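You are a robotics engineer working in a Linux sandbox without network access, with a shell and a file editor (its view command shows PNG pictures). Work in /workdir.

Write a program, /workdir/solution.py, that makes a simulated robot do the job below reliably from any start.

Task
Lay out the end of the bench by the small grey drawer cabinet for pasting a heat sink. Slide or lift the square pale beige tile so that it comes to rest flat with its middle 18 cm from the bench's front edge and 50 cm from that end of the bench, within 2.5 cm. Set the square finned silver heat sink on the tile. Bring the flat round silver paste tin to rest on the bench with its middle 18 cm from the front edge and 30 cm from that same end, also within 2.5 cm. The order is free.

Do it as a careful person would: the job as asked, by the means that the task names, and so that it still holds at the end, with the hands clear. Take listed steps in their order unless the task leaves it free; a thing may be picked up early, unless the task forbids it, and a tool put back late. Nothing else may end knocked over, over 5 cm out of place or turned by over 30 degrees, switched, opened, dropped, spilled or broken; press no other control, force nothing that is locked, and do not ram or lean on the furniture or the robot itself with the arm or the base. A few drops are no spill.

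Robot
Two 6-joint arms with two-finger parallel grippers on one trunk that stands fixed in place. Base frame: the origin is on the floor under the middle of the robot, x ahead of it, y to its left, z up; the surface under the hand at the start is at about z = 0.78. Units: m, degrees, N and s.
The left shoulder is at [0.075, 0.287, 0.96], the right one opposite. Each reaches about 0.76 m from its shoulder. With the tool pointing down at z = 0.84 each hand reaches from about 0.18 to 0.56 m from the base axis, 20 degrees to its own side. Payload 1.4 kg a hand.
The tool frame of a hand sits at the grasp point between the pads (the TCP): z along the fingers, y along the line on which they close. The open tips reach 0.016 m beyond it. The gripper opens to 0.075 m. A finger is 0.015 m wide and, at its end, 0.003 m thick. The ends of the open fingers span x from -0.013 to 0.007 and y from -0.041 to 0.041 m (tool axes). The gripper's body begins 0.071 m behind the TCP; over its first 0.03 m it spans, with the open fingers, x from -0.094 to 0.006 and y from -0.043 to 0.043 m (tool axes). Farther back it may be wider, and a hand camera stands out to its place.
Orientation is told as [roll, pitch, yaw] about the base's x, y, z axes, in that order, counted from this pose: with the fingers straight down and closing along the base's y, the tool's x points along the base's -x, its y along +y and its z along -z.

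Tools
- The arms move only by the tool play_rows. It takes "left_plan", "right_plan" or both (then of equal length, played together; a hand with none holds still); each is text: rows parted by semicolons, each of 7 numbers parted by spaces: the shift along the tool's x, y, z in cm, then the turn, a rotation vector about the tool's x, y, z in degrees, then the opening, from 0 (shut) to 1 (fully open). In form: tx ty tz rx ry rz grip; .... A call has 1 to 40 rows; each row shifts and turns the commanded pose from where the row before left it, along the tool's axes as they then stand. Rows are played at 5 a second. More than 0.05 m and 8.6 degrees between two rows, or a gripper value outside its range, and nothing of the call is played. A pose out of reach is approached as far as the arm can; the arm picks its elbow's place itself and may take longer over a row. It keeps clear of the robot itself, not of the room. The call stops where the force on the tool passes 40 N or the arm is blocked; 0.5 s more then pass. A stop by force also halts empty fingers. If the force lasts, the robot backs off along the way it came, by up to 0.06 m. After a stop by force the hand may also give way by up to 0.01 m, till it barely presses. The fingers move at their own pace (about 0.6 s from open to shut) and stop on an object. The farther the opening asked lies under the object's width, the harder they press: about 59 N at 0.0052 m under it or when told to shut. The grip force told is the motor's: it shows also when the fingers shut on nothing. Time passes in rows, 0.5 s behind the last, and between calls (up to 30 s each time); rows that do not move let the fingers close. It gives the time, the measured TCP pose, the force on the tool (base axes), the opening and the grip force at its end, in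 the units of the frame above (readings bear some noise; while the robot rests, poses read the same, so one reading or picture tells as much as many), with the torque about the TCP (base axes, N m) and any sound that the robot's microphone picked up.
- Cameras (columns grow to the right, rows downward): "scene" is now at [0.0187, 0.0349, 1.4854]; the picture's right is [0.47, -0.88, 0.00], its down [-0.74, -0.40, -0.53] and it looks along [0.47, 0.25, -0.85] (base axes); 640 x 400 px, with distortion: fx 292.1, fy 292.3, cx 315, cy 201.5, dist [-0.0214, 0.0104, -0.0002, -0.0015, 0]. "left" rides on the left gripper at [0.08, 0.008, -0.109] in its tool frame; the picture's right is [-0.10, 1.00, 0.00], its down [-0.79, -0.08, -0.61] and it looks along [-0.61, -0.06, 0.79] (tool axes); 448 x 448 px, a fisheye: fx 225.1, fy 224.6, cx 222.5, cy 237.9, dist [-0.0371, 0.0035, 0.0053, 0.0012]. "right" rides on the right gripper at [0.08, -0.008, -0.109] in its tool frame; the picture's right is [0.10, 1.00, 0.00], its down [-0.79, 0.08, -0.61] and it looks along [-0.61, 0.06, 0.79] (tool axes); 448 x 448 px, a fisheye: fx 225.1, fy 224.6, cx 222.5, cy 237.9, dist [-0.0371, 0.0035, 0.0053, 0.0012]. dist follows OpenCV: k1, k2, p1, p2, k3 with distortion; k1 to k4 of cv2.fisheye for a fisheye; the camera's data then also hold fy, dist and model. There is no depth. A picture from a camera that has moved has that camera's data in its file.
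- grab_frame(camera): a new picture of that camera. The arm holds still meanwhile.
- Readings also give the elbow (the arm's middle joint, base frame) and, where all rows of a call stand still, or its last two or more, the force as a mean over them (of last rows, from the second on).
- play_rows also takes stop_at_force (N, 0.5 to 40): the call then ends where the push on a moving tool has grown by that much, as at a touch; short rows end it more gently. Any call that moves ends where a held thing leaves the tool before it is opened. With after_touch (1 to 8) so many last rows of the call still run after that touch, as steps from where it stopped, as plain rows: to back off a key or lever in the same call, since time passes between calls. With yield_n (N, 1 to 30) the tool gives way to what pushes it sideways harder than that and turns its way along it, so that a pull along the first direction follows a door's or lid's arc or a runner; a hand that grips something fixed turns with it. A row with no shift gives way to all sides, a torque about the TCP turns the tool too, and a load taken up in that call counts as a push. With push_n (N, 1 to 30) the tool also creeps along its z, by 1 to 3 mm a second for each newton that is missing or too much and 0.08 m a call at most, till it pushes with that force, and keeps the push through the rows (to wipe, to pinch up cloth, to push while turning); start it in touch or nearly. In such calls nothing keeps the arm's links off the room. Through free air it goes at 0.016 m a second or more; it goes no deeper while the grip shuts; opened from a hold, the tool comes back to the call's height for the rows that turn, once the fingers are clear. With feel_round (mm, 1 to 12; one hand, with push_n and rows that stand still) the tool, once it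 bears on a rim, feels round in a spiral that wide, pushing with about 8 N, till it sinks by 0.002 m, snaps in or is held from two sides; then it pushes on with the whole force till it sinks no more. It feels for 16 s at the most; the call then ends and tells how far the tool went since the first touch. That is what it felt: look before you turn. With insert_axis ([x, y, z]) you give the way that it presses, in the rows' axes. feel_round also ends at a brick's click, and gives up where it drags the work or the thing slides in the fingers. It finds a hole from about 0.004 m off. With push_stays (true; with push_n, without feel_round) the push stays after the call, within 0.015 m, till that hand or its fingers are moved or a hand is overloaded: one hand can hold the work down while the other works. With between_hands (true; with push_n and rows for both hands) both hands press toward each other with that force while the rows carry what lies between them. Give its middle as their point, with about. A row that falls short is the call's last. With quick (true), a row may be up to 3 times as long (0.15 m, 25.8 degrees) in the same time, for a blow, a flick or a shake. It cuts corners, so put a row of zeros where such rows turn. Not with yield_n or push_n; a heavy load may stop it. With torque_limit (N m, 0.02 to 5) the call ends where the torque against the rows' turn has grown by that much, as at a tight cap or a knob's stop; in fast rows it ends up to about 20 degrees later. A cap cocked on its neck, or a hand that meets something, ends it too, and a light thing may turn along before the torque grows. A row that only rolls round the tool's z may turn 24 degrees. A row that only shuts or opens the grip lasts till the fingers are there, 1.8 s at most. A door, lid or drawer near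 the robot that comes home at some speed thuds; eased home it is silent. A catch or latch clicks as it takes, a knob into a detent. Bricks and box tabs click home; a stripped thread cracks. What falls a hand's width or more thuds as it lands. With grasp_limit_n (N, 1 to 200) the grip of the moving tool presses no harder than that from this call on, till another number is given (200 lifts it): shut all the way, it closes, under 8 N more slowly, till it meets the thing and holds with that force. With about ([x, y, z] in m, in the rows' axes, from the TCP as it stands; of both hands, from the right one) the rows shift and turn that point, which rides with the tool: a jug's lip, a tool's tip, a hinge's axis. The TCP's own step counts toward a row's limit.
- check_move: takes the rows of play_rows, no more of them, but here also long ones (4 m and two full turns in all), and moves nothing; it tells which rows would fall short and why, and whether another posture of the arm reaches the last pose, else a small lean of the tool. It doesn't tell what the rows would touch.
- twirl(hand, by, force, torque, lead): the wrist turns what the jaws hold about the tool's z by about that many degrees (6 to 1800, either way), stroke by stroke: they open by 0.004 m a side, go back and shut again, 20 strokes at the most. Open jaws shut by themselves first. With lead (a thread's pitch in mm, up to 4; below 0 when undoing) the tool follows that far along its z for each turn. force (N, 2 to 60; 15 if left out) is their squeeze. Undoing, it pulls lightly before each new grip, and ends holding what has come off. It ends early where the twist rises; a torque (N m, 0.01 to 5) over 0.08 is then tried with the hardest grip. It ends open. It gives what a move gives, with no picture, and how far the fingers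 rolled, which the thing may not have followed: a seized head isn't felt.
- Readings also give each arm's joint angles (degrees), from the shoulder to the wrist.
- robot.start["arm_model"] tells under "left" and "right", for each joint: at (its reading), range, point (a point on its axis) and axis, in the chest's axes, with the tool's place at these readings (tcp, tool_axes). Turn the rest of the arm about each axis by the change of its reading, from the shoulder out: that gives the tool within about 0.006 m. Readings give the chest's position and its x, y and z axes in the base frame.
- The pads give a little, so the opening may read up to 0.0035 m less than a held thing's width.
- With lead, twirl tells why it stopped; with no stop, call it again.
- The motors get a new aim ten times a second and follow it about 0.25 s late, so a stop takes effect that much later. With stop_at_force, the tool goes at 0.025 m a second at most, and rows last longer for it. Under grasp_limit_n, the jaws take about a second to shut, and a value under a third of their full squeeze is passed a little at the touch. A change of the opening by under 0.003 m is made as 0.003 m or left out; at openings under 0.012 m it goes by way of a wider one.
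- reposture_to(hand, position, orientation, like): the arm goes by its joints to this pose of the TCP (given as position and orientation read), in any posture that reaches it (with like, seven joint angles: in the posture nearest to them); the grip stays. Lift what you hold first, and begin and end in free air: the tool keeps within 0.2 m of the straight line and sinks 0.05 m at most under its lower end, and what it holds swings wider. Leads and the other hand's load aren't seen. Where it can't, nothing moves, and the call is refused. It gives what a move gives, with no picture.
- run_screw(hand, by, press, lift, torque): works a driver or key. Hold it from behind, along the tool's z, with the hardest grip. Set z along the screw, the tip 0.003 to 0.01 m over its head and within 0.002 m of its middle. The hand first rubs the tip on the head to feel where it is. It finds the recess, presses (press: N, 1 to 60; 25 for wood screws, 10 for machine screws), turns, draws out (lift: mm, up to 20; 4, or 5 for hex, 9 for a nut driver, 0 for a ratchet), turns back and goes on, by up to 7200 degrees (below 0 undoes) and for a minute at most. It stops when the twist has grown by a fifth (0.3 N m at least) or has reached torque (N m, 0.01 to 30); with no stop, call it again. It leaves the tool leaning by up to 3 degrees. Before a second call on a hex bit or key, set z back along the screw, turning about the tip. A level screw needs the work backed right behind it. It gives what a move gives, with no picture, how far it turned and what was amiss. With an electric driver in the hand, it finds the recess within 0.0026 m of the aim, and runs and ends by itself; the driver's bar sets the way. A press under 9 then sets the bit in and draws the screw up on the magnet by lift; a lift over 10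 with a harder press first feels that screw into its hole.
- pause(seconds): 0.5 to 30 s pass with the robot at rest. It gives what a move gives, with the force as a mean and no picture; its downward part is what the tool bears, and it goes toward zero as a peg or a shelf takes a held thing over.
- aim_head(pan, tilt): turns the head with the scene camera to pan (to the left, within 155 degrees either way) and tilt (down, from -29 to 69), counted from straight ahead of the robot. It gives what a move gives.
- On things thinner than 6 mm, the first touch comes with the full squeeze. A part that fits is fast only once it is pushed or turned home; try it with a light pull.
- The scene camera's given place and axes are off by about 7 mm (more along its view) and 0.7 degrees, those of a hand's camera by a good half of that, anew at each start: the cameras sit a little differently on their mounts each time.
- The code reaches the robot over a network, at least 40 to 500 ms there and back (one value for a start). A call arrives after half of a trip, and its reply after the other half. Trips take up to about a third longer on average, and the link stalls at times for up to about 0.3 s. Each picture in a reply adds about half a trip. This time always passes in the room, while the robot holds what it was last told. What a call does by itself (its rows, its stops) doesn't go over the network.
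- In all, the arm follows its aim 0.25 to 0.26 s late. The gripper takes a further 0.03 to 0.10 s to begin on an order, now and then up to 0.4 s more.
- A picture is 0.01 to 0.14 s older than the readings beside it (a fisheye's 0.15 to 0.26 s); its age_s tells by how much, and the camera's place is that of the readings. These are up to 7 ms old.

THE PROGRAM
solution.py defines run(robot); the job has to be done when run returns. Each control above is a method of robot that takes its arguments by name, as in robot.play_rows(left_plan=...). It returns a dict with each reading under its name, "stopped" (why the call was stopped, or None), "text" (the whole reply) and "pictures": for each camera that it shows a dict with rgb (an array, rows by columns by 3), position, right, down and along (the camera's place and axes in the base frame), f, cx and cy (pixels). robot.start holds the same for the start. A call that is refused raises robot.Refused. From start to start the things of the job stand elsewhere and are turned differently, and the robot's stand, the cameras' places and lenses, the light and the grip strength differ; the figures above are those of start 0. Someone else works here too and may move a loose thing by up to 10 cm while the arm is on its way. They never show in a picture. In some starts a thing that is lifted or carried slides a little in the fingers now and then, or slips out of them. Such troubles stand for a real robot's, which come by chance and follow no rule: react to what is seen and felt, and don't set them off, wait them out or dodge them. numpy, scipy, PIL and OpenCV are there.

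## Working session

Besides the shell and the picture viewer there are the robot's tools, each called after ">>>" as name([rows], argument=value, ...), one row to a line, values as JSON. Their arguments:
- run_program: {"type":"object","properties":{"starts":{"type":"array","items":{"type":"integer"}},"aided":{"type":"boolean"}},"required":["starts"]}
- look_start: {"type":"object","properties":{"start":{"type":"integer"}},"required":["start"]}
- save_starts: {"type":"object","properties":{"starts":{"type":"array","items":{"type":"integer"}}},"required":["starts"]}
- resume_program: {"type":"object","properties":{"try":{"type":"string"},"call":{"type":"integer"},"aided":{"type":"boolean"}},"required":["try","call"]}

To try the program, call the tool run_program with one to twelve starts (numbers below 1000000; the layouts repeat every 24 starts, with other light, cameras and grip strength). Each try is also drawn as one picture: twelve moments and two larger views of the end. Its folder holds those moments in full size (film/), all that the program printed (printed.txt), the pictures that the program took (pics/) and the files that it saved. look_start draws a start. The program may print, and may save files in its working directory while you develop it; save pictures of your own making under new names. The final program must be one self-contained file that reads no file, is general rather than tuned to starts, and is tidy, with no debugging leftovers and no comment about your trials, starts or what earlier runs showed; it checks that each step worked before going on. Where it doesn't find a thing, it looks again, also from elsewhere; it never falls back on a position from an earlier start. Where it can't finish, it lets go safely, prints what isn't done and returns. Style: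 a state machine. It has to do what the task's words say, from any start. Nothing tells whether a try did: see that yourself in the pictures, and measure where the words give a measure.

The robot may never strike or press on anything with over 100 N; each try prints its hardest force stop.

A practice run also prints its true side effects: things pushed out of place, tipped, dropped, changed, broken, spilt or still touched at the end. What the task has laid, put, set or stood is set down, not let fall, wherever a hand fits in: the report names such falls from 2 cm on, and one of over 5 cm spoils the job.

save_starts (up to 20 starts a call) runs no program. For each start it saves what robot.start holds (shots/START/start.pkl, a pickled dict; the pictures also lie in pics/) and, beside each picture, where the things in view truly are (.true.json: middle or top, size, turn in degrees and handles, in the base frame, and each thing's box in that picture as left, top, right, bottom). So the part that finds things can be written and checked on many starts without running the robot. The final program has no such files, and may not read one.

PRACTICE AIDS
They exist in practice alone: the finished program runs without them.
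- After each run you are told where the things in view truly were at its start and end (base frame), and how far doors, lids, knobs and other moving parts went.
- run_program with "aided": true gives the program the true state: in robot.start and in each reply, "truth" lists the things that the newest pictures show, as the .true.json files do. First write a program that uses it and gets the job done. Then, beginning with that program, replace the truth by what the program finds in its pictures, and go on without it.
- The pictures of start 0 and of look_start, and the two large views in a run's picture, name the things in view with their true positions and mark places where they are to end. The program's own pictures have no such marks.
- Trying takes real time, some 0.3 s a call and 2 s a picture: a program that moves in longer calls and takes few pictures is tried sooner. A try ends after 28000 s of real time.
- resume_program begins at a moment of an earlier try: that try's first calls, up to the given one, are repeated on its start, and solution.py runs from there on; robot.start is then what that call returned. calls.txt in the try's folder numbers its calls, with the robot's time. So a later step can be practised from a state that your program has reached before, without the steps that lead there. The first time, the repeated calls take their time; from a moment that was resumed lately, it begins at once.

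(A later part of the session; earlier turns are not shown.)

```bash
cd /workdir; cat src/45_world.py src/50_kin.py src/60_plan.py
```

```text
# ---------------------------------------------------------------- what stands on the bench

GOOD_MATCH = 0.72
CLUTTER_HEIGHT = 0.05
PULL_SET_BACK, PULL_DEPTH, PULL_LOWEST = 0.02, 0.018, 0.03


def prism_gap(flat_gap, height_gap):
    return np.where((flat_gap > 0) & (height_gap > 0), np.hypot(flat_gap, height_gap), np.maximum(flat_gap, height_gap))


def find_thing(view, shape, bench, foot=BENCH_Z, away_from=()):
    plan = Plan(bench.place(0.0, 0.85) - 0.12, bench.place(0.45, 0.0) + 0.1, 0.002)
    from_front, from_end = bench.measure(plan.xy)
    allowed = (from_front > -0.02) & (from_front < 0.45) & (from_end > -0.01)
    for other in away_from:
        allowed &= other.gap(plan.xy) > 0
    found = [settle(view, guess) for guess in guesses(view, shape, plan, foot, allowed)]
    return max((thing for thing in found if thing.match > GOOD_MATCH), key=lambda thing: thing.match, default=None)


def find_things(view, bench):
    things = {}
    for shape in (TILE, SINK, TIN):
        thing = find_thing(view, shape, bench)
        tile = things.get(TILE)
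        if thing and tile and tile.gap(thing.xy) < 0:
            thing = settle(view, replace(thing, foot=tile.top))
        if thing:
            things[shape] = thing
    return things


class Clutter:
    """Everything else that lies on the dark bench top, as a map of the distance from it."""

    def __init__(self, view, bench, things):
        self.plan = Plan(bench.place(0.0, 0.9) - 0.12, bench.place(0.55, 0.0) + 0.1, 0.004)
        pixels = view.project(at_height(self.plan.xy, BENCH_Z))
        colour = np.stack([view.sample(pixels, cv2.blur(view.rgb[..., k], (2, 2))) for k in range(3)], axis=-1)
        colour = np.log(colour + 20)
        from_front, from_end = bench.measure(self.plan.xy)
        depth, width = bench.cabinet
        open_top = (from_front > 0.015) & (from_end > 0.015) & ((from_front < depth - 0.01) | (from_end > width + 0.04))
        open_top &= view.without(*(thing.block() for thing in things.values()), margin=4).sees(pixels)
        colour -= np.median(colour[open_top], axis=0)
        odd = open_top & ((colour.mean(axis=-1) > 0.55) | (np.ptp(colour, axis=-1) > 0.35))
        odd = ndimage.binary_opening(odd, np.ones((2, 2)))
        self.distance = ndimage.distance_transform_edt(~odd) * self.plan.cell

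    def gap(self, xy):
        return self.distance[self.plan.index(xy)] - self.plan.cell


@dataclass
class World:
    bench: Bench
    things: dict
    clutter: Clutter

    def moved(self, thing):
        return replace(self, things={**self.things, thing.shape: thing})

    def riders(self, shape):
        """The things that rest on this one."""
        below = self.things[shape]
        return [other for other, thing in self.things.items() if other != shape and thing.foot >= below.top - 1e-6
                and below.gap(thing.xy) < 0]

    def cabinet_gap(self, points):
        from_front, from_end = self.bench.measure(points)
        depth, width = self.bench.cabinet
        body = prism_gap(depth - from_front, from_end - width)
        pulls = prism_gap(depth + PULL_SET_BACK - from_front, from_end - width - PULL_DEPTH)
        return np.minimum(body, prism_gap(pulls, BENCH_Z + PULL_LOWEST - points[..., 2]))

    def gap(self, points, but=()):
        """The distance of points from the cabinet, the clutter and the things."""
        gaps = [self.cabinet_gap(points), prism_gap(self.clutter.gap(points), points[..., 2] - BENCH_Z - CLUTTER_HEIGHT)]
        gaps += [prism_gap(thing.gap(points), points[..., 2] - thing.top)
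                 for shape, thing in self.things.items() if shape not in but]
        return np.min(gaps, axis=0)

    def marks(self, but=()):
        """The edges by which a hand camera can tell where it is."""
        lying = [thing for shape, thing in self.things.items() if shape not in but and thing.foot == BENCH_Z]
        return [thing_edges(thing) for thing in lying] + bench_edges(self.bench)


# ---------------------------------------------------------------- the arms' build

TOOL_DOWN = np.diag([-1.0, 1.0, -1.0])


def tool_axes(yaw, tilt, lean=0.0):
    """The fingers point down, tipped forward by tilt and sideways by lean; forward is the heading yaw."""
    return Rotation.from_euler("yxz", [-tilt, lean, yaw]).as_matrix() @ TOOL_DOWN


def read_pose(reply, hand):
    axes = Rotation.from_euler("xyz", reply[f"{hand}_orientation"], degrees=True).as_matrix() @ TOOL_DOWN
    return Pose(np.array(reply[f"{hand}_position"], float), axes)


class Linkage:
    """Closed-form kinematics. Angles: swing, shoulder, elbow, wrist pitch, wrist side, roll."""

    def __init__(self, start, hand):
        model = start["arm_model"][hand]
        used = [0, 1, 3, 4, 5, 6]
        chest = Pose(np.array(start["chest position"]), np.array(start["chest axes"]).T)
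        points = chest.apply(np.array(model["point"])[used])
        axes = np.array(model["axis"])[used] @ chest.axes.T
        tool = Pose(chest.apply(model["tcp"]), chest.axes @ np.array(model["tool_axes"]).T)
        wrist = points[5] + axes[5] * ((points[4] - points[5]) @ axes[5])
        self.base = np.array([*points[0, :2], points[1, 2]])
        self.links = [length(b - a) for a, b in zip([self.base, *points[1:4]], [*points[1:4], wrist])]
        self.wrist = tool.axes.T @ (wrist - tool.position)
        angles = self.angles(tool)
        senses = np.array([np.sign(rotvec(self.pose(angles + step).axes @ self.pose(angles).axes.T) @ axis)
                           for step, axis in zip(0.01 * np.eye(6), axes)])
        travel = np.radians(np.array(model["range"])[used] - np.array(model["at"])[used, None])
        self.limits = np.sort(angles[:, None] + senses[:, None] * travel, axis=1)

    def solve(self, pose):
        """The joint angles for a pose, and the length by which the arm could still stretch."""
        offset, upper, fore, neck = self.links
        wrist = pose.apply(self.wrist) - self.base
        swing = bearing(wrist)
        out, side = at_height(heading(swing), 0.0), at_height(heading(swing + np.pi / 2), 0.0)
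        x, _, z = pose.axes.T
        pitch = np.arctan2(z[2], z @ out)
        span = np.array([wrist @ out - offset, wrist[2]]) - neck * heading(pitch)
        bend = -np.arccos(np.clip((span @ span - upper ** 2 - fore ** 2) / (2 * upper * fore), -1, 1))
        shoulder = bearing(span) - np.arctan2(fore * np.sin(bend), upper + fore * np.cos(bend))
        level = np.sin(pitch) * out - np.cos(pitch) * UP
        roll = np.arctan2(np.cross(level, x) @ z, level @ x)
        angles = [swing, shoulder, bend, pitch - shoulder - bend, np.arcsin(np.clip(z @ side, -1, 1)), roll]
        return np.array(angles), upper + fore - length(span)

    def angles(self, pose):
        return self.solve(pose)[0]

    def pose(self, angles):
        swing, shoulder, bend, flex, aside, roll = angles
        out, side = at_height(heading(swing), 0.0), at_height(heading(swing + np.pi / 2), 0.0)
        ways = [np.cos(a) * out + np.sin(a) * UP for a in np.cumsum([0, shoulder, bend, flex])]
        z = np.cos(aside) * ways[3] + np.sin(aside) * side
        x = turn(z * roll) @ np.cross(side, ways[3])
        axes = np.stack([x, np.cross(z, x), z], axis=1)
        return Pose(self.base + np.array(self.links) @ np.array(ways) - axes @ self.wrist, axes)

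    def spare(self, pose):
        """How much reach is left at this pose, in m; a joint near its stop counts 2 mm a degree."""
        angles, stretch = self.solve(pose)
        room = np.minimum(angles - self.limits[:, 0], self.limits[:, 1] - angles).min()
        return min(stretch, 0.002 * np.degrees(room))


# ---------------------------------------------------------------- planning

FINGERTIP = np.array([0.006, 0.0, 0.016])
GRIP_HEIGHT = 0.004
PUSH_HEIGHT = 0.0025
CARRY_HEIGHT = 0.013
MIN_CLEARANCE = 0.006
MIN_SPARE = 0.015


def gripper_balls(opening):
    """The gripper as balls (x, y, z, radius) in the tool's frame: the fingers, and all that is behind them."""
    fingers = []
    for z in (0.016, 0.006, -0.004, -0.016, -0.03, -0.048, -0.064):
        outer = np.interp(z, *FINGER_OUTER_EDGE[::-1, [2, 1]].T) - (FULL_OPENING - opening) / 2
        far = np.interp(z, [-0.064, -0.03, 0.0, 0.016], [-0.056, -0.038, -0.02, -0.012])
        fingers += [(x, side * y, z, 0.0) for side in (1, -1)
                    for x, y in ((0.006, outer), (0.006, opening / 2), ((far + 0.006) / 2, outer), (far, opening / 2))]
    body = [(x, y, z, 0.01) for x in (-0.084, -0.004) for y in np.linspace(-0.033, 0.033, 7) for z in (-0.081, -0.091)]
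    body += [(x, y, -0.081, 0.01) for x in (-0.064, -0.044, -0.024) for y in (-0.033, 0.033)]
    body += [(-0.044, 0, -0.13, 0.035), (-0.075, 0, -0.17, 0.04), (-0.044, 0, -0.24, 0.055), (0.08, 0, -0.109, 0.024)]
    return np.array(fingers), np.array(body)


def tool_points(poses, points):
    return np.array([pose.apply(points) for pose in poses])


def clearance(world, poses, opening, handled=()):
    """The gripper's least distance from anything at each pose; the fingers may touch the handled things."""
    fingers, body = gripper_balls(opening)
    finger_points, body_points = tool_points(poses, fingers[:, :3]), tool_points(poses, body[:, :3])
    body_gap = np.minimum(world.gap(body_points), body_points[..., 2] - BENCH_Z) - body[:, 3]
    return np.minimum(world.gap(finger_points, handled).min(axis=1), body_gap.min(axis=1))


def tip_pose(xy, z, axes, opening=0.0):
    """The pose with the middle between the fingertips over xy and the lower tip at height z."""
    droop = abs(axes[2, 1]) * (opening / 2 + 0.003)
    return Pose(at_height(xy, z + droop) - axes @ FINGERTIP, axes)


def between(start, end, step, angle_step=0.1):
    """Poses along the straight line from start (left out) to end."""
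    spin = rotvec(end.axes @ start.axes.T)
    count = int(np.ceil(max(length(end.position - start.position) / step, length(spin) / angle_step, 1)))
    return [Pose(start.position + share * (end.position - start.position), turn(share * spin) @ start.axes)
            for share in np.arange(1, count + 1) / count]


def forward(pose):
    """The level direction in which the hand camera looks."""
    return heading(bearing(pose.axes[:, 1]) - np.pi / 2)


def approach_to(world, link, contact, thing, opening):
    """Where to look from afar and where to hover before the fingers go down to contact; None if there is no room."""
    rise = thing.top + 0.012 - contact.apply(FINGERTIP)[2]
    hover = contact.shifted(UP * max(rise, 0.02))
    options = []
    for back, aside, up in itertools.product((0.05, 0.08), (0.0, 0.04, -0.04), (0.035, 0.055)):
        shift = at_height(-back * forward(contact) + aside * contact.axes[:2, 1], up)
        far = hover.shifted(shift)
        way = between(hover, far, 0.015)
        gaps = clearance(world, way, opening)
        if min(link.spare(far), link.spare(hover)) > MIN_SPARE / 2 and gaps.min() > MIN_CLEARANCE:
            options.append((min(gaps[-1], 0.045) - 0.05 * length(shift), far))
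    return (max(options, key=lambda option: option[0])[1], hover) if options else None


@dataclass
class Push:
    hand: str
    thing: Thing
    goal: np.ndarray
    opening: float
    contact: Pose
    far: Pose = None
    hover: Pose = None


@dataclass
class Carry:
    hand: str
    thing: Thing
    goal: Thing
    contact: Pose
    far: Pose
    hover: Pose
    route: list
    opening: float = FULL_OPENING


def push_start(thing, way, axes, opening):
    """The pose with both fingertips just behind the thing, straddling the line along which it is to go."""
    ends = np.array([[x, side * (opening / 2 + 0.001), z] for side in (1, -1)
                     for x, z in ((0.006, 0.016), (-0.012, 0.016), (0.006, 0.016 - thing.shape.height))])
    pose = tip_pose(thing.xy, BENCH_Z + PUSH_HEIGHT, axes, opening)
    backs = np.arange(0.0, 0.12, 0.001)
    gaps = thing.gap(pose.apply(ends)[None, :, :2] - backs[:, None, None] * way).min(axis=1)
    return pose.shifted(at_height(-way * backs[np.flatnonzero(gaps < 0.007)[-1] + 1], 0.0))


def push_length(world, link, push, way, most):
    """How far this push can go, and the least clearance and spare reach on the way."""
    thing, moving = push.thing, [push.thing.shape, *world.riders(push.thing.shape)]
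    steps = np.linspace(0, most, int(most / 0.015) + 2)
    poses = [push.contact.shifted(at_height(way * step, 0.0)) for step in steps]
    spare = np.array([link.spare(pose.shifted(at_height(way * 0.012, 0.0))) for pose in poses])
    others = replace(world, things={shape: other for shape, other in world.things.items() if shape not in moving})
    gaps = clearance(others, poses, push.opening)
    gaps[0] = min(gaps[0], clearance(world, poses[:1], push.opening, [thing.shape])[0])
    outline = np.vstack([thing.outline(24)[0], thing.corners()])
    room = others.gap(at_height(outline + steps[:, None, None] * way, BENCH_Z)).min(axis=1)
    edge_room = np.minimum(*world.bench.measure(thing.xy + steps[:, None] * way))
    free = ((spare > MIN_SPARE) & (gaps > MIN_CLEARANCE) & (room > min(0.01, room[0] - 0.001))
            & (edge_room > min(thing.shape.width / 2, edge_room[0] - 0.001)))
    count = len(free) if free.all() else int(np.argmin(free))
    return (steps[count - 1], gaps[:count].min(), spare[:count].min()) if count else (0.0, 0.0, 0.0)


def plan_push(world, links, shape, goal, most=0.5):
    """The best straight two-finger push that takes a thing toward goal."""
    thing = world.things[shape]
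    distance = length(goal - thing.xy)
    opening = FULL_OPENING if shape == TILE else 0.5 * shape.width
    leans = (0,) if shape == TILE else (0, 8, -8, 16, -16)
    options = []
    for veer in np.radians([0, 20, -20, 40, -40, 60, -60]):
        course = bearing(goal - thing.xy) + veer
        way, wanted = heading(course), min(distance * np.cos(veer), most)
        for hand, pulls, tilt, lean in itertools.product(HANDS, (True, False), (0, 8, 16, 24, 32, 40), leans):
            axes = tool_axes(course + np.pi * pulls, np.radians(tilt), np.radians(lean))
            push = Push(hand, thing, goal, opening, push_start(thing, way, axes, opening))
            if links[hand].spare(push.contact) < MIN_SPARE or (tilt > 24 and not pulls):
                continue
            travel, gap, spare = push_length(world, links[hand], push, way, wanted)
            push.goal = thing.xy + way * travel
            gain = (distance - length(goal - push.goal)) / min(distance, most)
            if gain > 0.1:
                comfort = 15 * min(gap, 0.02) + 4 * min(spare, 0.04) - 0.004 * abs(tilt - 8) - 0.008 * abs(lean)
                options.append((gain + comfort + 0.2 * pulls, push))
    for _, push in sorted(options, key=lambda option: -option[0]):
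        approach = approach_to(world, links[push.hand], push.contact, thing, opening)
        if approach:
            push.far, push.hover = approach
            return push
    return None


def grasps(world, link, thing):
    """Ways to take hold of a thing, best first, each with its worth."""
    if thing.shape.is_round:
        options = [(yaw, 0.0, 0.005) for yaw in np.radians(np.arange(-120, 121, 10))]
    else:
        options = [(thing.yaw + quarter * np.pi / 2, skew, short) for quarter in range(4)
                   for skew in np.radians([0, 6, -6, 12, -12]) for short in (0.005, 0.012, 0.018)]
    found = []
    for (yaw, skew, short), tilt in itertools.product(options, (10, 20, 30, 35, 40, 44)):
        axes = tool_axes(yaw + skew, np.radians(tilt))
        pose = tip_pose(thing.xy - short * heading(yaw), thing.foot + GRIP_HEIGHT, axes)
        spare = link.spare(pose)
        if spare > MIN_SPARE:
            gap = clearance(world, [pose, pose.shifted(UP * 0.02)], FULL_OPENING,
                            [thing.shape] + [TILE] * (thing.foot > BENCH_Z)).min()
            if gap > MIN_CLEARANCE:
                worth = 50 * min(gap, 0.02) + 8 * min(spare, 0.04) - 1.2 * abs(skew) - 12 * short - 0.002 * tilt
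                found.append((worth, pose, skew))
    return sorted(found, key=lambda grasp: -grasp[0])


def carried(grasp, thing, goal):
    """The tool's pose when the thing, held as in grasp, stands at goal."""
    pose = grasp.spun(goal.yaw - thing.yaw, at_height(thing.xy, 0.0))
    return pose.shifted(at_height(goal.xy - thing.xy, goal.foot - thing.foot))


def route_clearance(world, grasp, thing, stations):
    """The least clearance of the gripper and of the thing in it, carried through the stations."""
    poses = [carried(grasp, thing, station) for station in stations]
    poses = [pose for a, b in zip(poses, poses[1:]) for pose in between(a, b, 0.015, 0.2)]
    underside = grasp.local(at_height(np.vstack([thing.outline(16)[0], thing.corners()]), thing.foot))
    others = replace(world, things={shape: other for shape, other in world.things.items() if shape != thing.shape})
    gaps = np.minimum(clearance(others, poses, thing.shape.width), others.gap(tool_points(poses, underside)).min(axis=1))
    from_start = length(np.array([pose.position for pose in poses]) - poses[0].position)
    return (gaps + np.maximum(0.02 - from_start, 0.0)).min(), poses


def plan_route(world, link, grasp, thing, goal):
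    """Stations from over the thing to over its goal: low, round the other things rather than over them."""
    way = (goal.xy - thing.xy) / max(length(goal.xy - thing.xy), 1e-6)
    detours = sorted(itertools.product((0.5, 0.25, 0.75, 0.0), np.arange(-5, 6) * 0.03), key=lambda d: abs(d[1]))
    for extra in (0.0, 0.008, 0.02):
        first, last = (replace(end, foot=end.foot + CARRY_HEIGHT + extra) for end in (thing, goal))
        for share, aside in detours:
            xy = thing.xy + share * (goal.xy - thing.xy) + aside * np.array([-way[1], way[0]])
            via = replace(first, xy=xy, yaw=thing.yaw + share * (goal.yaw - thing.yaw))
            stations = [first, via, last]
            if goal.foot > BENCH_Z and length(goal.xy - xy) > 0.135:
                near = goal.xy + 0.13 * (xy - goal.xy) / length(goal.xy - xy)
                stations.insert(2, replace(last, xy=near))
            if min(world.bench.measure(xy)) < min(0.06, *world.bench.measure(thing.xy)) - 0.001:
                continue
            gap, poses = route_clearance(world, grasp, thing, stations)
            if gap > 0.011 and min(link.spare(pose) for pose in poses) > MIN_SPARE:
                return stations
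    return None


def landings(world, link, grasp, thing, xy, foot):
    """The turns in which a held thing can be set down at xy, best first, each with its worth."""
    found = []
    for spin in np.radians(np.arange(-120, 121, 6)):
        goal = replace(thing, xy=xy, foot=foot, yaw=thing.yaw + spin)
        pose = carried(grasp, thing, goal)
        spare = min(link.spare(pose), link.spare(pose.shifted(UP * 0.04)))
        if spare > MIN_SPARE + 0.01:
            gap = clearance(world.moved(goal), [pose], FULL_OPENING, [thing.shape] + [TILE] * (foot > BENCH_Z))[0]
            askew = abs(wrap(goal.yaw - world.things[TILE].yaw, np.pi / 2)) if foot > BENCH_Z else 0.0
            if gap > MIN_CLEARANCE:
                found.append((20 * min(gap, 0.02) + 8 * min(spare, 0.05) - 0.05 * abs(spin) - 0.3 * askew, goal))
    return sorted(found, key=lambda landing: -landing[0])


def plan_carry(world, links, shape, xy, foot=BENCH_Z, hands=HANDS, least_worth=-np.inf):
    """The best way to pick a thing up and set it down at xy with one hand."""
    thing = world.things[shape]
    options = []
    for hand in hands:
        tilts = set()
        for worth, grasp, skew in grasps(world, links[hand], thing):
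            tilt = round(grasp.axes[2, 2], 2)
            if worth > least_worth and tilt not in tilts:
                tilts.add(tilt)
                squared = replace(thing, yaw=thing.yaw + skew)
                options += [(worth + extra, hand, grasp, squared, goal)
                            for extra, goal in landings(world, links[hand], grasp, squared, xy, foot)[:6:3]]
    for _, hand, grasp, squared, goal in sorted(options, key=lambda option: -option[0])[:8]:
        approach = approach_to(world, links[hand], grasp, thing, FULL_OPENING)
        route = approach and plan_route(world, links[hand], grasp, squared, goal)
        if route:
            return Carry(hand, thing, goal, grasp, *approach, route)
    return None


def free_spots(world, shape, keep_clear=()):
    """Places with room to set a thing down and take it again, those straight ahead of the robot first."""
    grid = world.bench.place(*np.meshgrid(np.arange(0.08, 0.25, 0.03), np.arange(0.08, 0.6, 0.03))).reshape(-1, 2)
    room = world.gap(at_height(grid, BENCH_Z), [shape])
    for xy, radius in keep_clear:
        room = np.minimum(room, length(grid - xy) - radius)
    grid = grid[(room > shape.radius + 0.035) & (length(grid - world.things[shape].xy) > 0.05)]
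    return grid[np.argsort(length(grid - [0.42, 0.0]))]


def plan_delivery(world, links, shape, xy, foot):
    """Carry a thing to xy; where no one hand reaches both places, carry it to where the other can take over."""
    carry = plan_carry(world, links, shape, xy, foot)
    if carry:
        return carry
    for spot in free_spots(world, shape)[:12:2]:
        carry = plan_carry(world, links, shape, spot)
        if carry and plan_carry(world.moved(carry.goal), links, shape, xy, foot):
            return carry
    return None
```

```bash
cd /workdir; cat dev/base.py dev/lib.py dev/worlds.py dev/t9.py dev/e4.py dev/e5.py dev/t5.py dev/t8.py; cat runs/008_start8/calls.txt | head -20; head -c 1500 runs/008_start8/printed.txt
```

```text
import numpy as np, cv2, pickle
from scipy.spatial.transform import Rotation as Rot
R0=np.diag([-1.,1.,-1.])
def rpy2R(o): return Rot.from_euler('xyz',o,degrees=True).as_matrix()@R0
def R2rpy(R): return Rot.from_matrix(R@R0).as_euler('xyz',degrees=True)
def tool(yaw,tilt,roll=0): return rpy2R([roll,-tilt,yaw])
def rows_between(p0,Ra,p1,Rb,grip,step=0.03,ang=7.0,n=None):
    rv=Rot.from_matrix(Ra.T@Rb).as_rotvec()
    if n is None: n=max(1,int(np.ceil(np.linalg.norm(p1-p0)/step)),int(np.ceil(np.degrees(np.linalg.norm(rv))/ang)))
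    rows=[];R=Ra
    for i in range(n):
        t=R.T@(p1-p0)/n*100
        rows.append(list(t)+list(np.degrees(rv)/n)+[grip])
        R=R@Rot.from_rotvec(rv/n).as_matrix()
    return rows
def txt(rows): return '; '.join(' '.join('%.4f'%v for v in r) for r in rows)
class Bot:
    def __init__(s,robot):
        s.r=robot; s.last=robot.start; s.log=[]
        s.cmd={h:s.pose(h) for h in ('left','right')}
        s.grip={'left':1.,'right':1.}
    def pose(s,h): return np.array(s.last[h+'_position'],float),rpy2R(s.last[h+'_orientation'])
    def keep(s,tag,res):
        s.log.append((tag,res)); 
        if 'left_position' in res: s.last=res
        return res
    def go(s,h,p,R,grip=None,step=0.03,tag='',n=None,extra=0,**kw):
        p=np.array(p,float)
        if grip is not None: s.grip[h]=grip
        rows=rows_between(*s.cmd[h],p,R,s.grip[h],step,n=n)+[[0]*6+[s.grip[h]]]*extra
        res=s.keep(tag,s.r.play_rows(**{h+'_plan':txt(rows)},**kw))
        s.cmd[h]=(p,R)
        q,Q=s.pose(h)
        print(tag,h,'t',res['time'],'cmd',np.round(p,4),'err mm',np.round((q-p)*1e3,1),'rot',np.round(Rot.from_matrix(Q@R.T).as_rotvec(degrees=True),1),'F',res[h+'_wrist_force'],'op',res[h+'_opening'],res['stopped'],list(res.get('pictures',{})))
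        return res
    def save(s): pickle.dump((s.r.start,s.log),open('log.pkl','wb'))
import sys,glob,pickle
sys.path.insert(0,'/workdir/dev')
from cam import tr,Cam
exec(compile(''.join(open(f).read() for f in sorted(glob.glob('/workdir/src/*.py'))),'sol','exec'))
np.set_printoptions(precision=1,suppress=True,linewidth=200)
from lib import *
import json
def truth_world(s):
    T={}
    for c in ['scene','left','right']:
        for t in json.load(open(f'/workdir/shots/{s}/pics/000_{c}.true.json'))['things']: T[t['name']]=t
    T=tr({'truth':list(T.values())}); st=pickle.load(open(f'/workdir/shots/{s}/start.pkl','rb'))
    fx=T['bench']['centre'][0]-0.644; ey=T['bench']['centre'][1]+1.37
    bench=Bench(np.array([fx,ey]),np.array([1.,0]),np.array([0,-1.]),(0.313,0.165))
    c0,low,dist=pickle.load(open('/workdir/dev/clutter.pkl','rb'))
    cl=Clutter.__new__(Clutter); lo=low-c0+bench.corner; cl.plan=Plan(lo,lo+(np.array(dist.shape)-0.5)*0.004,0.004); cl.distance=dist
    th={sh:Thing(sh,np.array(T[n]['centre'][:2]),np.radians(T[n]['yaw'])) for n,sh in (('tile',TILE),('sink',SINK),('tin',TIN))}
    return World(bench,th,cl),{h:Linkage(st,h) for h in HANDS}
def ang(p):
    e=Rotation.from_matrix(p.axes@TOOL_DOWN).as_euler('yxz',degrees=True); return 'yaw %.0f tilt %.0f lean %.0f'%(e[2],-e[0],e[1])
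def desc(w,L,j):
    if j is None: return 'NONE'
    g=j.goal if isinstance(j,Push) else j.goal.xy
    return f"{type(j).__name__} {j.thing.shape.name} {j.hand} {ang(j.contact)} clr {clearance(w,[j.contact],j.opening,[j.thing.shape])[0]*1e3:.0f} sp {L[j.hand].spare(j.contact)*1e3:.0f} ->{np.round(w.bench.measure(g),2).tolist()}"+('' if isinstance(j,Push) else f" h{(j.route[0].foot-j.thing.foot)*1e3:.0f}")
from worlds import *
import time
for s in range(24):
    w,L=truth_world(s); t0=time.time()
    p=plan_push(w,L,TILE,w.bench.place(0.18,0.5)); o=desc(w,L,p)
    w=w.moved(replace(w.things[TILE],xy=w.bench.place(0.18,0.5)))
    a=plan_delivery(w,L,SINK,w.things[TILE].xy,w.things[TILE].top)
    b=plan_delivery(w,L,TIN,w.bench.place(0.18,0.3),BENCH_Z)
    print(s,o,'|',desc(w,L,a),'|',desc(w,L,b),'%.0fs'%(time.time()-t0))
def run(robot):
    import io,contextlib
    b=Bot(robot)
    N={'tile':'ceramic tile','sink':'spare heat sink','tin':'thermal paste tin'}
    known={}
    def shot(cam,tag):
        r=robot.grab_frame(camera=cam); r['state']=b.last; b.log.append((tag,r))
        for t in r['truth']: known[t['name']]=t
    with contextlib.redirect_stdout(io.StringIO()):
        b.go('left',[0.22,0.38,1.02],tool(0,0),tag='parkL')
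        b.go('right',[0.22,-0.40,1.02],tool(0,0),tag='parkR')
        for pan,tilt in ((5,60),(35,60),(-25,60),(5,45),(5,68)):
            b.keep('head',robot.aim_head(pan=pan,tilt=tilt)); shot('scene','scene')
        b.keep('head',robot.aim_head(pan=5,tilt=60))
        for k,h,R in (('sink','left',tool(0,35)),('tin','left',tool(-15,35)),('tile','right',tool(60,20))):
            if k=='tile': b.go('left',[0.22,0.38,1.02],tool(0,0))
            for d in (0.10,0.06):
                c=np.array(known[N[k]]['centre'])
                p=c-R[:,2]*d+[0,0,0.01]
                b.go(h,p,R,extra=2); shot(h,k)
            shot('scene','scene2')
            b.go(h,c-R[:,2]*0.14,R)
    b.save()
def run(robot):
    import io,contextlib
    b=Bot(robot); rng=np.random.default_rng(1); out=[]
    with contextlib.redirect_stdout(io.StringIO()):
        b.go('right',[0.22,-0.40,1.02],tool(0,0))
        for h,o,c in (('left','right',np.array([0.44,0.12,0.89])),('right','left',np.array([0.45,-0.12,0.89]))):
            p=c.copy(); a=np.array([-10. if h=='left' else 30,28])
            b.go(h,p,tool(*a))
            for i in range(45):
                sc=[0.03,0.01,0.03,0.003][i%4]
                p=np.clip(p+rng.normal(size=3)*sc,c-[0.08,0.08,0.03],c+[0.06,0.08,0.06]); 
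                if i%3==0: a=np.array([a[0]+rng.normal()*5,np.clip(a[1]+rng.normal()*4,20,38)])
                r=b.go(h,p,tool(*a),step=0.015); r0=r
                if i%2: r=b.go(h,p,tool(*a))
                out.append((h,b.cmd[h],r0,r))
            b.go(h,[0.22,0.38 if h=='left' else -0.4,1.02],tool(0,0))
    pickle.dump((robot.start,out),open('log.pkl','wb'))
from lib import *
from base import rpy2R
import time
def read(st,h): return Pose(np.array(st[h+'_position']),rpy2R(st[h+'_orientation']))
SH={'tile':TILE,'sink':SINK,'tin':TIN}
for s in range(24,32):
    st,log=pickle.load(open(f'/workdir/runs/007_start{s}/log.pkl','rb'))
    eyes={h:Eye() for h in HANDS}
    for h in HANDS: eyes[h].view(st['pictures'][h],read(st,h),0.075)
    T=tr(log[3][1]); T.update(tr([r for t,r in log if t=='scene'][0]))
    fx=T['bench']['centre'][0]-0.644; ey=T['bench']['centre'][1]+1.37
    bench=Bench(np.array([fx+0.0015,ey-0.0015]),np.array([1.,0]),np.array([0,-1.]))
    for k,r in log:
        if k not in SH: continue
        T.update(tr(r)); th={n:Thing(SH[n],np.array(T[n]['centre'][:2]),np.radians(T[n]['yaw'])) for n in SH}
        h='right' if k=='tile' else 'left'; rd=read(r['state'],h)
        t0=time.time()
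        v=eyes[h].view(r['pictures'][h],rd,0.075)
        p1=sight_thing(v,rd,th[k],0.05)
        oth=[thing_edges(t) for n,t in th.items() if n!=k]+bench_edges(bench)
        res=sight(v,rd,th[k],oth,0.05)
        if res is None: print(s,k,'NONE'); continue
        p,ok=res
        print(s,k,'alone',(p1.position-rd.position)*1e3,np.degrees(rotvec(p1.axes@rd.axes.T)),'joint',(p.position-rd.position)*1e3,np.degrees(rotvec(p.axes@rd.axes.T)),ok,' '.join('%.1f/%.1f'%agreement(v,p,m) for m in [thing_edges(th[k])]+oth),f'{time.time()-t0:.1f}s')
from lib import *
import time,json
np.set_printoptions(precision=3)
for s in range(24,32):
    st,log=pickle.load(open(f'/workdir/runs/007_start{s}/log.pkl','rb'))
    print(s,[np.array(find_bench(View(r['pictures']['scene'])).cabinet) for t,r in log if t=='scene'])
v=View([r for t,r in log if t=='scene'][0]['pictures']['scene']); b0=find_bench(v); th=find_things(v,b0); cl=Clutter(v,b0,th)
cv2.imwrite('/workdir/v/a.png',cv2.resize(np.clip(cl.distance*4000,0,255).astype(np.uint8)[::-1,::-1],None,fx=2,fy=2))
pickle.dump((b0.corner,cl.plan.low,cl.distance),open('/workdir/dev/clutter.pkl','wb'))
1 2.8 s play_rows
2 4.6 s play_rows
3 5.6 s play_rows
4 6.4 s play_rows
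5 7.2 s play_rows
6 7.9 s play_rows
7 8.7 s play_rows
8 9.5 s play_rows
9 10.5 s play_rows
10 11.3 s play_rows
11 12.1 s play_rows
12 13.5 s play_rows
13 14.3 s play_rows
14 15.1 s play_rows
15 16.3 s play_rows
16 17.3 s play_rows
17 18.1 s play_rows
18 18.9 s play_rows
19 19.7 s play_rows
20 20.4 s play_rows
```

View /workdir/start0/pics/000_scene.png

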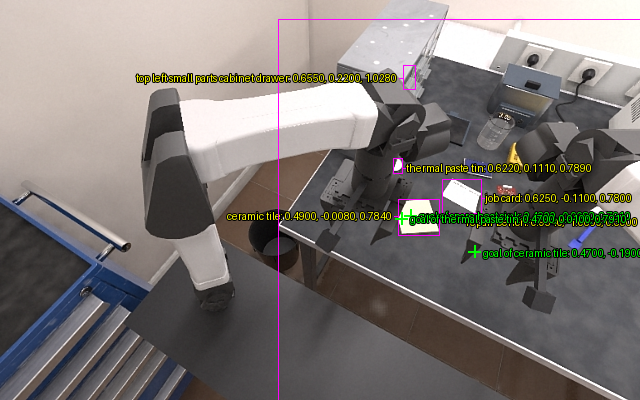

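```bash
cd /workdir; cat dev/t7.py; cd dev; python3 t7.py; cat e3.py; cat cam.py; cat ../runs/006_start0/printed.txt | head -60
```

```text
from lib import *
from scipy.optimize import least_squares
np.set_printoptions(precision=2)
for d in sorted(glob.glob('/workdir/runs/008_*')):
    st,out=pickle.load(open(d+'/log.pkl','rb'))
    for h in HANDS:
        L=Linkage(st,h)
        if h=='left' and d.endswith('8'): print(L.links,L.wrist*1e3,np.degrees(L.limits).T)
        rows=[o for o in out if o[0]==h]
        C=np.degrees([L.angles(Pose(*o[1])) for o in rows]); M=np.degrees([L.angles(read_pose(o[3],h)) for o in rows]); M0=np.degrees([L.angles(read_pose(o[2],h)) for o in rows])
        fk=max(length(L.pose(L.angles(Pose(*o[1]))).position-o[1][0]) for o in rows)
        res=[]
        for j in range(6):
            def f(q): return np.clip(M[:-1,j],C[1:,j]+q[1]-q[0],C[1:,j]+q[1]+q[0])-M[1:,j]
            r=least_squares(f,[0.3,0]); res.append([*r.x,np.std(r.fun),np.std(C[1:,j]-M[1:,j])])
        print(d[-8:],h,'fk %.1e'%fk); print(np.array(res).T); print(' creep',np.abs(M-M0)[1::2].mean(0))
_start17 left fk 1.6e-16
[[ 0.23  0.65  0.43  0.32  0.35  0.3 ]
 [-0.08 -0.05 -0.27  0.17  0.04 -0.05]
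 [ 0.1   0.14  0.14  0.17  0.17  0.13]
 [ 0.23  0.57  0.42  0.36  0.33  0.3 ]]
 creep [0.01 0.02 0.04 0.04 0.03 0.04]
_start17 right fk 2.5e-16
[[ 0.23  0.69  0.52  0.49  0.29  0.34]
 [-0.09 -0.22  0.03  0.03 -0.1  -0.04]
 [ 0.1   0.12  0.15  0.18  0.13  0.11]
 [ 0.24  0.64  0.49  0.49  0.28  0.32]]
 creep [0.01 0.02 0.04 0.03 0.01 0.02]
[np.float64(0.020032475239170993), np.float64(0.26402793537761565), np.float64(0.2522583202519227), np.float64(0.07405959504378742)] [ -43.98    0.02 -166.28] [[-173.02  -27.98 -161.26 -101.76  -88.   -117.99]
 [ 147.98  178.02   11.74   74.24   88.    118.01]]
8_start8 left fk 2.2e-16
[[ 0.24  0.69  0.5   0.37  0.34  0.37]
 [-0.04 -0.05 -0.22  0.12  0.02 -0.09]
 [ 0.09  0.18  0.16  0.2   0.13  0.14]
 [ 0.23  0.6   0.48  0.4   0.32  0.36]]
 creep [0.03 0.03 0.04 0.06 0.03 0.03]
8_start8 right fk 2.3e-16
[[ 0.25  0.61  0.54  0.4   0.34  0.25]
 [-0.02 -0.25  0.04 -0.06 -0.18 -0.08]
 [ 0.1   0.12  0.17  0.2   0.12  0.13]
 [ 0.25  0.58  0.52  0.42  0.33  0.26]]
 creep [0.01 0.02 0.03 0.03 0.02 0.02]
def run(robot):
    b=Bot(robot)
    N={'tile':'ceramic tile','sink':'spare heat sink','tin':'thermal paste tin'}
    def truth(k,h,tag=''):
        for cam in (h,'scene'):
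            r=b.keep(cam,robot.grab_frame(camera=cam))
            T={t['name']:t for t in r['truth']}
            if N[k] in T:
                t=T[N[k]]; print('   TRUTH',tag,k,t['centre'],t['yaw'],t['tilt']); return np.array(t['centre'][:2])
    b.go('left',[0.25,0.38,1.0],tool(0,0),tag='parkL')
    b.go('right',[0.25,-0.40,1.0],tool(0,0),tag='parkR')
    robot.aim_head(pan=5,tilt=60)
    def tip(p,R): return np.array(p)-R@np.array([0.002,0,0.016])
    def drag(h,name,R,top,to,grip,depth):
        c=truth(name,'scene')
        for i in range(2):
            b.go(h,tip([*c,top+0.03],R),R,grip=grip,tag='above')
            c=truth(name,h)
        for dz in (-0.005,-0.015,-depth):
            b.go(h,tip([*c,top+dz],R),R,tag='dz %.3f'%dz,extra=2,step=0.01)
        truth(name,h,'pressed')
        for f in (0.25,0.5,1):
            q=c+(np.array(to)-c)*f
            b.go(h,tip([*q,top-depth],R),R,tag='drag',step=0.01,extra=2)
            print('   want',q); truth(name,h,'drag')
        b.go(h,tip([*to,top+0.05],R),R,tag='up',step=0.01)
        truth(name,h,'up')
    drag('right','tile',tool(30,25),0.788,[0.47,-0.19],0.3,0.028)
    b.go('right',[0.25,-0.40,1.0],tool(0,0),tag='parkR')
    b.go('left',[0.40,0.08,0.92],tool(-15,38),tag='pre')
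    Rt=Rot.from_euler('x',20,degrees=True).as_matrix()@tool(-10,38)
    drag('left','tin',Rt,0.798,[0.47,0.01],0.0,0.028)
    drag('left','sink',tool(-5,38),0.803,[0.42,0.15],0.0,0.028)
    b.save()
import numpy as np, cv2, pickle
from scipy.spatial.transform import Rotation as Rot
class Cam:
    def __init__(s,p):
        s.p=np.array(p['position'],float); R=np.array([p['right'],p['down'],p['along']],float).T
        s.R=Rot.from_matrix(R).as_matrix(); s.f=np.array([p['f'],p['fy']]); s.c=np.array([p['cx'],p['cy']]); s.d=np.array(p['dist'],float); s.fish=p['model']=='fisheye'; s.rgb=p.get('rgb')
    def proj(s,P):
        q=(np.asarray(P,float)-s.p)@s.R
        if s.fish:
            r=np.hypot(q[...,0],q[...,1])+1e-12; t=np.arctan2(r,q[...,2]); t2=t*t
            k=t*(1+t2*(s.d[0]+t2*(s.d[1]+t2*(s.d[2]+t2*s.d[3]))))/r
            return q[...,:2]*k[...,None]*s.f+s.c
        x=q[...,0]/q[...,2];y=q[...,1]/q[...,2];r2=x*x+y*y;k1,k2,p1,p2,k3=s.d
        k=1+r2*(k1+r2*(k2+r2*k3))
        return np.stack([x*k+2*p1*x*y+p2*(r2+2*x*x),y*k+p1*(r2+2*y*y)+2*p2*x*y],-1)*s.f+s.c
    def ray(s,uv):
        uv=np.asarray(uv,float).reshape(-1,1,2); K=np.array([[s.f[0],0,s.c[0]],[0,s.f[1],s.c[1]],[0,0,1]])
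        n=(cv2.fisheye.undistortPoints(uv,K,s.d) if s.fish else cv2.undistortPoints(uv,K,s.d)).reshape(-1,2)
        v=np.c_[n,np.ones(len(n))]@s.R.T
        return v/np.linalg.norm(v,axis=1,keepdims=True)
    def onz(s,uv,z):
        v=s.ray(uv); return s.p+v*((z-s.p[2])/v[:,2])[:,None]
    def top(s,x0,x1,y0,y1,z,res):
        X,Y=np.meshgrid(np.arange(x1,x0,-res),np.arange(y1,y0,-res),indexing='ij')
        uv=s.proj(np.stack([X,Y,np.full_like(X,z)],-1)).astype(np.float32)
        return cv2.remap(s.rgb,uv[...,0],uv[...,1],cv2.INTER_CUBIC)
N={'tile':'ceramic tile','sink':'spare heat sink','tin':'thermal paste tin','card':'job card','bench':'repair bench'}
def tr(r):
    T={t['name']:t for t in r['truth']}; return {k:T[n] for k,n in N.items() if n in T}
parkL left t 2.7 cmd [0.25 0.38 1.  ] err mm [-3.4 -0.9 -0.1] rot [-0.   0.6  0.2] F [-2.5, -2.1, -2.0] op 0.075 None []
parkR right t 5.5 cmd [ 0.25 -0.4   1.  ] err mm [-3.3  0.9  1. ] rot [-0.3  0.4 -0.1] F [-2.7, 1.8, -1.0] op 0.075 None []
   TRUTH  tile [0.49, -0.008, 0.784] -57.0 0
above right t 11.7 cmd [ 0.4857 -0.0105  0.8333] err mm [ 0.1 -2.6  3.4] rot [ 0.2  0.1 -0.4] F [0.4, 0.6, -0.4] op 0.0223 None []
   TRUTH  tile [0.49, -0.008, 0.784] -57.0 0
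above right t 13.3 cmd [ 0.4857 -0.0105  0.8333] err mm [-0.5 -1.7  3.2] rot [ 0.2  0.1 -0.3] F [-3.5, -1.9, 0.5] op 0.0223 None []
   TRUTH  tile [0.49, -0.008, 0.784] -57.0 0
dz -0.005 right t 15.7 cmd [ 0.4857 -0.0105  0.7983] err mm [2.2 1.2 8.5] rot [ 0.6 -0.5 -0.3] F [1.8, -0.2, 2.7] op 0.0223 None []
dz -0.015 right t 17.3 cmd [ 0.4857 -0.0105  0.7883] err mm [ 2.3  1.4 17.9] rot [ 0.6 -0.5 -0.3] F [1.0, 1.1, 7.0] op 0.0223 None []
dz -0.028 right t 18.9 cmd [ 0.4857 -0.0105  0.7753] err mm [ 2.4  1.5 30.2] rot [ 0.6 -0.6 -0.3] F [-0.3, -0.2, 9.8] op 0.0223 None []
   TRUTH pressed tile [0.49, -0.008, 0.784] -57.0 0
drag right t 21.6 cmd [ 0.4807 -0.056   0.7753] err mm [10.9 36.1 29.9] rot [ 6.6 -3.6  2.4] F [-2.1, 3.7, 7.1] op 0.0221 None []
   want [ 0.485  -0.0535]
   TRUTH drag tile [0.49, -0.008, 0.784] -57.0 0
drag right t 24.2 cmd [ 0.4757 -0.1015  0.7753] err mm [23.  33.9 27.1] rot [ 6.8 -5.6  1.9] F [4.0, 4.5, 2.9] op 0.0225 None []
   want [ 0.48  -0.099]
   TRUTH drag tile [0.491, -0.012, 0.784] -57.0 0
drag right t 28.0 cmd [ 0.4657 -0.1925  0.7753] err mm [26.4 29.  19.9] rot [ 5.3 -6.   2.5] F [5.2, 5.1, 2.7] op 0.0221 None []
   want [ 0.47 -0.19]
   TRUTH drag tile [0.491, -0.014, 0.784] -57.0 0
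up right t 30.9 cmd [ 0.4657 -0.1925  0.8533] err mm [-3.5  1.5 -6.9] rot [-0.   0.9  0.2] F [-1.7, -0.3, -2.4] op 0.0223 None []
   TRUTH up tile [0.491, -0.014, 0.784] -57.0 0
parkR right t 34.5 cmd [ 0.25 -0.4   1.  ] err mm [ 0.2  1.3 -2.9] rot [ 0.5  0.3 -0.1] F [2.1, 0.3, -1.3] op 0.0223 None []
pre left t 37.7 cmd [0.4  0.08 0.92] err mm [-3.   3.1 -0.3] rot [ 0.4  0.6 -0.2] F [-4.5, 3.0, -0.2] op 0.075 None []
   TRUTH  tin [0.622, 0.111, 0.789] 130.0 0
above left t 40.6 cmd [0.6139 0.1076 0.8415] err mm [-1.  -2.5  4.8] rot [-0.6 -0.2 -0.1] F [-12.3, 7.0, -0.2] op 0.0 None []
   TRUTH  tin [0.622, 0.111, 0.789] 130.0 0
above left t 42.1 cmd [0.6139 0.1076 0.8415] err mm [-0.7 -2.   5. ] rot [-0.6 -0.3  0. ] F [-7.1, 3.0, 0.1] op 0.0 None []
   TRUTH  tin [0.622, 0.111, 0.789] 130.0 0
dz -0.005 left t 44.5 cmd [0.6139 0.1076 0.8065] err mm [ 0.9 -2.6  9. ] rot [-0.6 -0.4  0.1] F [-1.2, -0.3, 1.1] op 0.0 None []
dz -0.015 left t 46.1 cmd [0.6139 0.1076 0.7965] err mm [ 4.1 -3.6 16. ] rot [-0.8 -1.2  0. ] F [0.6, -0.7, 2.6] op 0.0 None []
dz -0.028 left t 47.7 cmd [0.6139 0.1076 0.7835] err mm [ 8.  -4.1 28.2] rot [-0.8 -2.5  0.3] F [-0.2, -0.4, 5.3] op 0.0 None []
   TRUTH pressed tin [0.622, 0.111, 0.789] 130.0 0
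drag left t 50.4 cmd [0.5759 0.0824 0.7835] err mm [ 9.3  0.8 15.6] rot [-0.2 -2.2  0.3] F [0.2, 0.5, 2.6] op 0.0 None []
   want [0.584   0.08575]
   TRUTH drag tin [0.621, 0.109, 0.789] 129.0 0
drag left t 53.1 cmd [0.5379 0.0571 0.7835] err mm [17.9  3.9 11.2] rot [ 0.2 -3.7  1.3] F [6.4, -1.8, -0.5] op 0.0 None []
   want [0.546  0.0605]
   TRUTH drag tin [0.621, 0.109, 0.789] 129.0 0
drag left t 56.7 cmd [0.4619 0.0066 0.7835] err mm [17.1  6.2 11.1] rot [ 0.7 -3.5  1.5] F [5.2, -1.4, 1.6] op 0.0 None []
   want [0.47 0.01]
   TRUTH drag tin [0.621, 0.109, 0.789] 129.0 0
up left t 59.6 cmd [0.4619 0.0066 0.8615] err mm [-1.2  4.8 -9.2] rot [1.4 0.7 0.1] F [0.8, 1.0, -2.9] op 0.0 None []
   TRUTH up tin [0.621, 0.109, 0.789] 129.0 0
   TRUTH  sink [0.527, 0.193, 0.791] 118.0 0
above left t 62.7 cmd [0.5188 0.1937 0.8468] err mm [-1.1 -0.2 -4.4] rot [0.3 0.6 0.3] F [3.6, -1.6, 0.2] op 0.0 None []
   TRUTH  sink [0.527, 0.193, 0.791] 118.0 0
above left t 64.2 cmd [0.5188 0.1937 0.8468] err mm [-0.8  1.3 -4.3] rot [0.3 0.5 0.4] F [4.1, -1.3, -0.9] op 0.0 None []
   TRUTH  sink [0.527, 0.193, 0.791] 118.0 0
dz -0.005 left t 66.6 cmd [0.5188 0.1937 0.8118] err mm [1.4 0.1 6.5] rot [ 0.  -0.7  0.4] F [0.0, 0.0, 2.0] op 0.0 None []
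dz -0.015 left t 68.2 cmd [0.5188 0.1937 0.8018] err mm [ 5.5 -0.5 14.6] rot [-0.2 -1.9  0.3] F [0.4, -0.3, 4.4] op 0.0 None []
dz -0.028 left t 69.8 cmd [0.5188 0.1937 0.7888] err mm [13.6 -2.5 26.5] rot [-0.8 -3.9  0.3] F [-4.4, 1.0, 7.2] op 0.0 None []
   TRUTH pressed sink [0.528, 0.193, 0.791] 118.0 0
drag left t 72.1 cmd [0.492  0.183  0.7888] err mm [28.1 -4.  26.3] rot [-1.  -6.6  0.3] F [3.2, 0.4, 3.3] op 0.0 None []
   want [0.50025 0.18225]
   TRUTH drag sink [0.527, 0.192, 0.791] 118.0 0
drag left t 74.4 cmd [0.4653 0.1722 0.7888] err mm [29.9 -4.7 26.2] rot [-1.7 -7.1  0.3] F [4.0, -0.6, 3.1] op 0.0 None []
   want [0.4735 0.1715]
   TRUTH drag sink [0.524, 0.191, 0.796] 117.0 9
drag left t 77.2 cmd [0.4118 0.1507 0.7888] err mm [8.9 0.1 4.6] rot [-0.4 -1.9  0. ] F [4.6, 0.1, -1.2] op 0.0 None []
```

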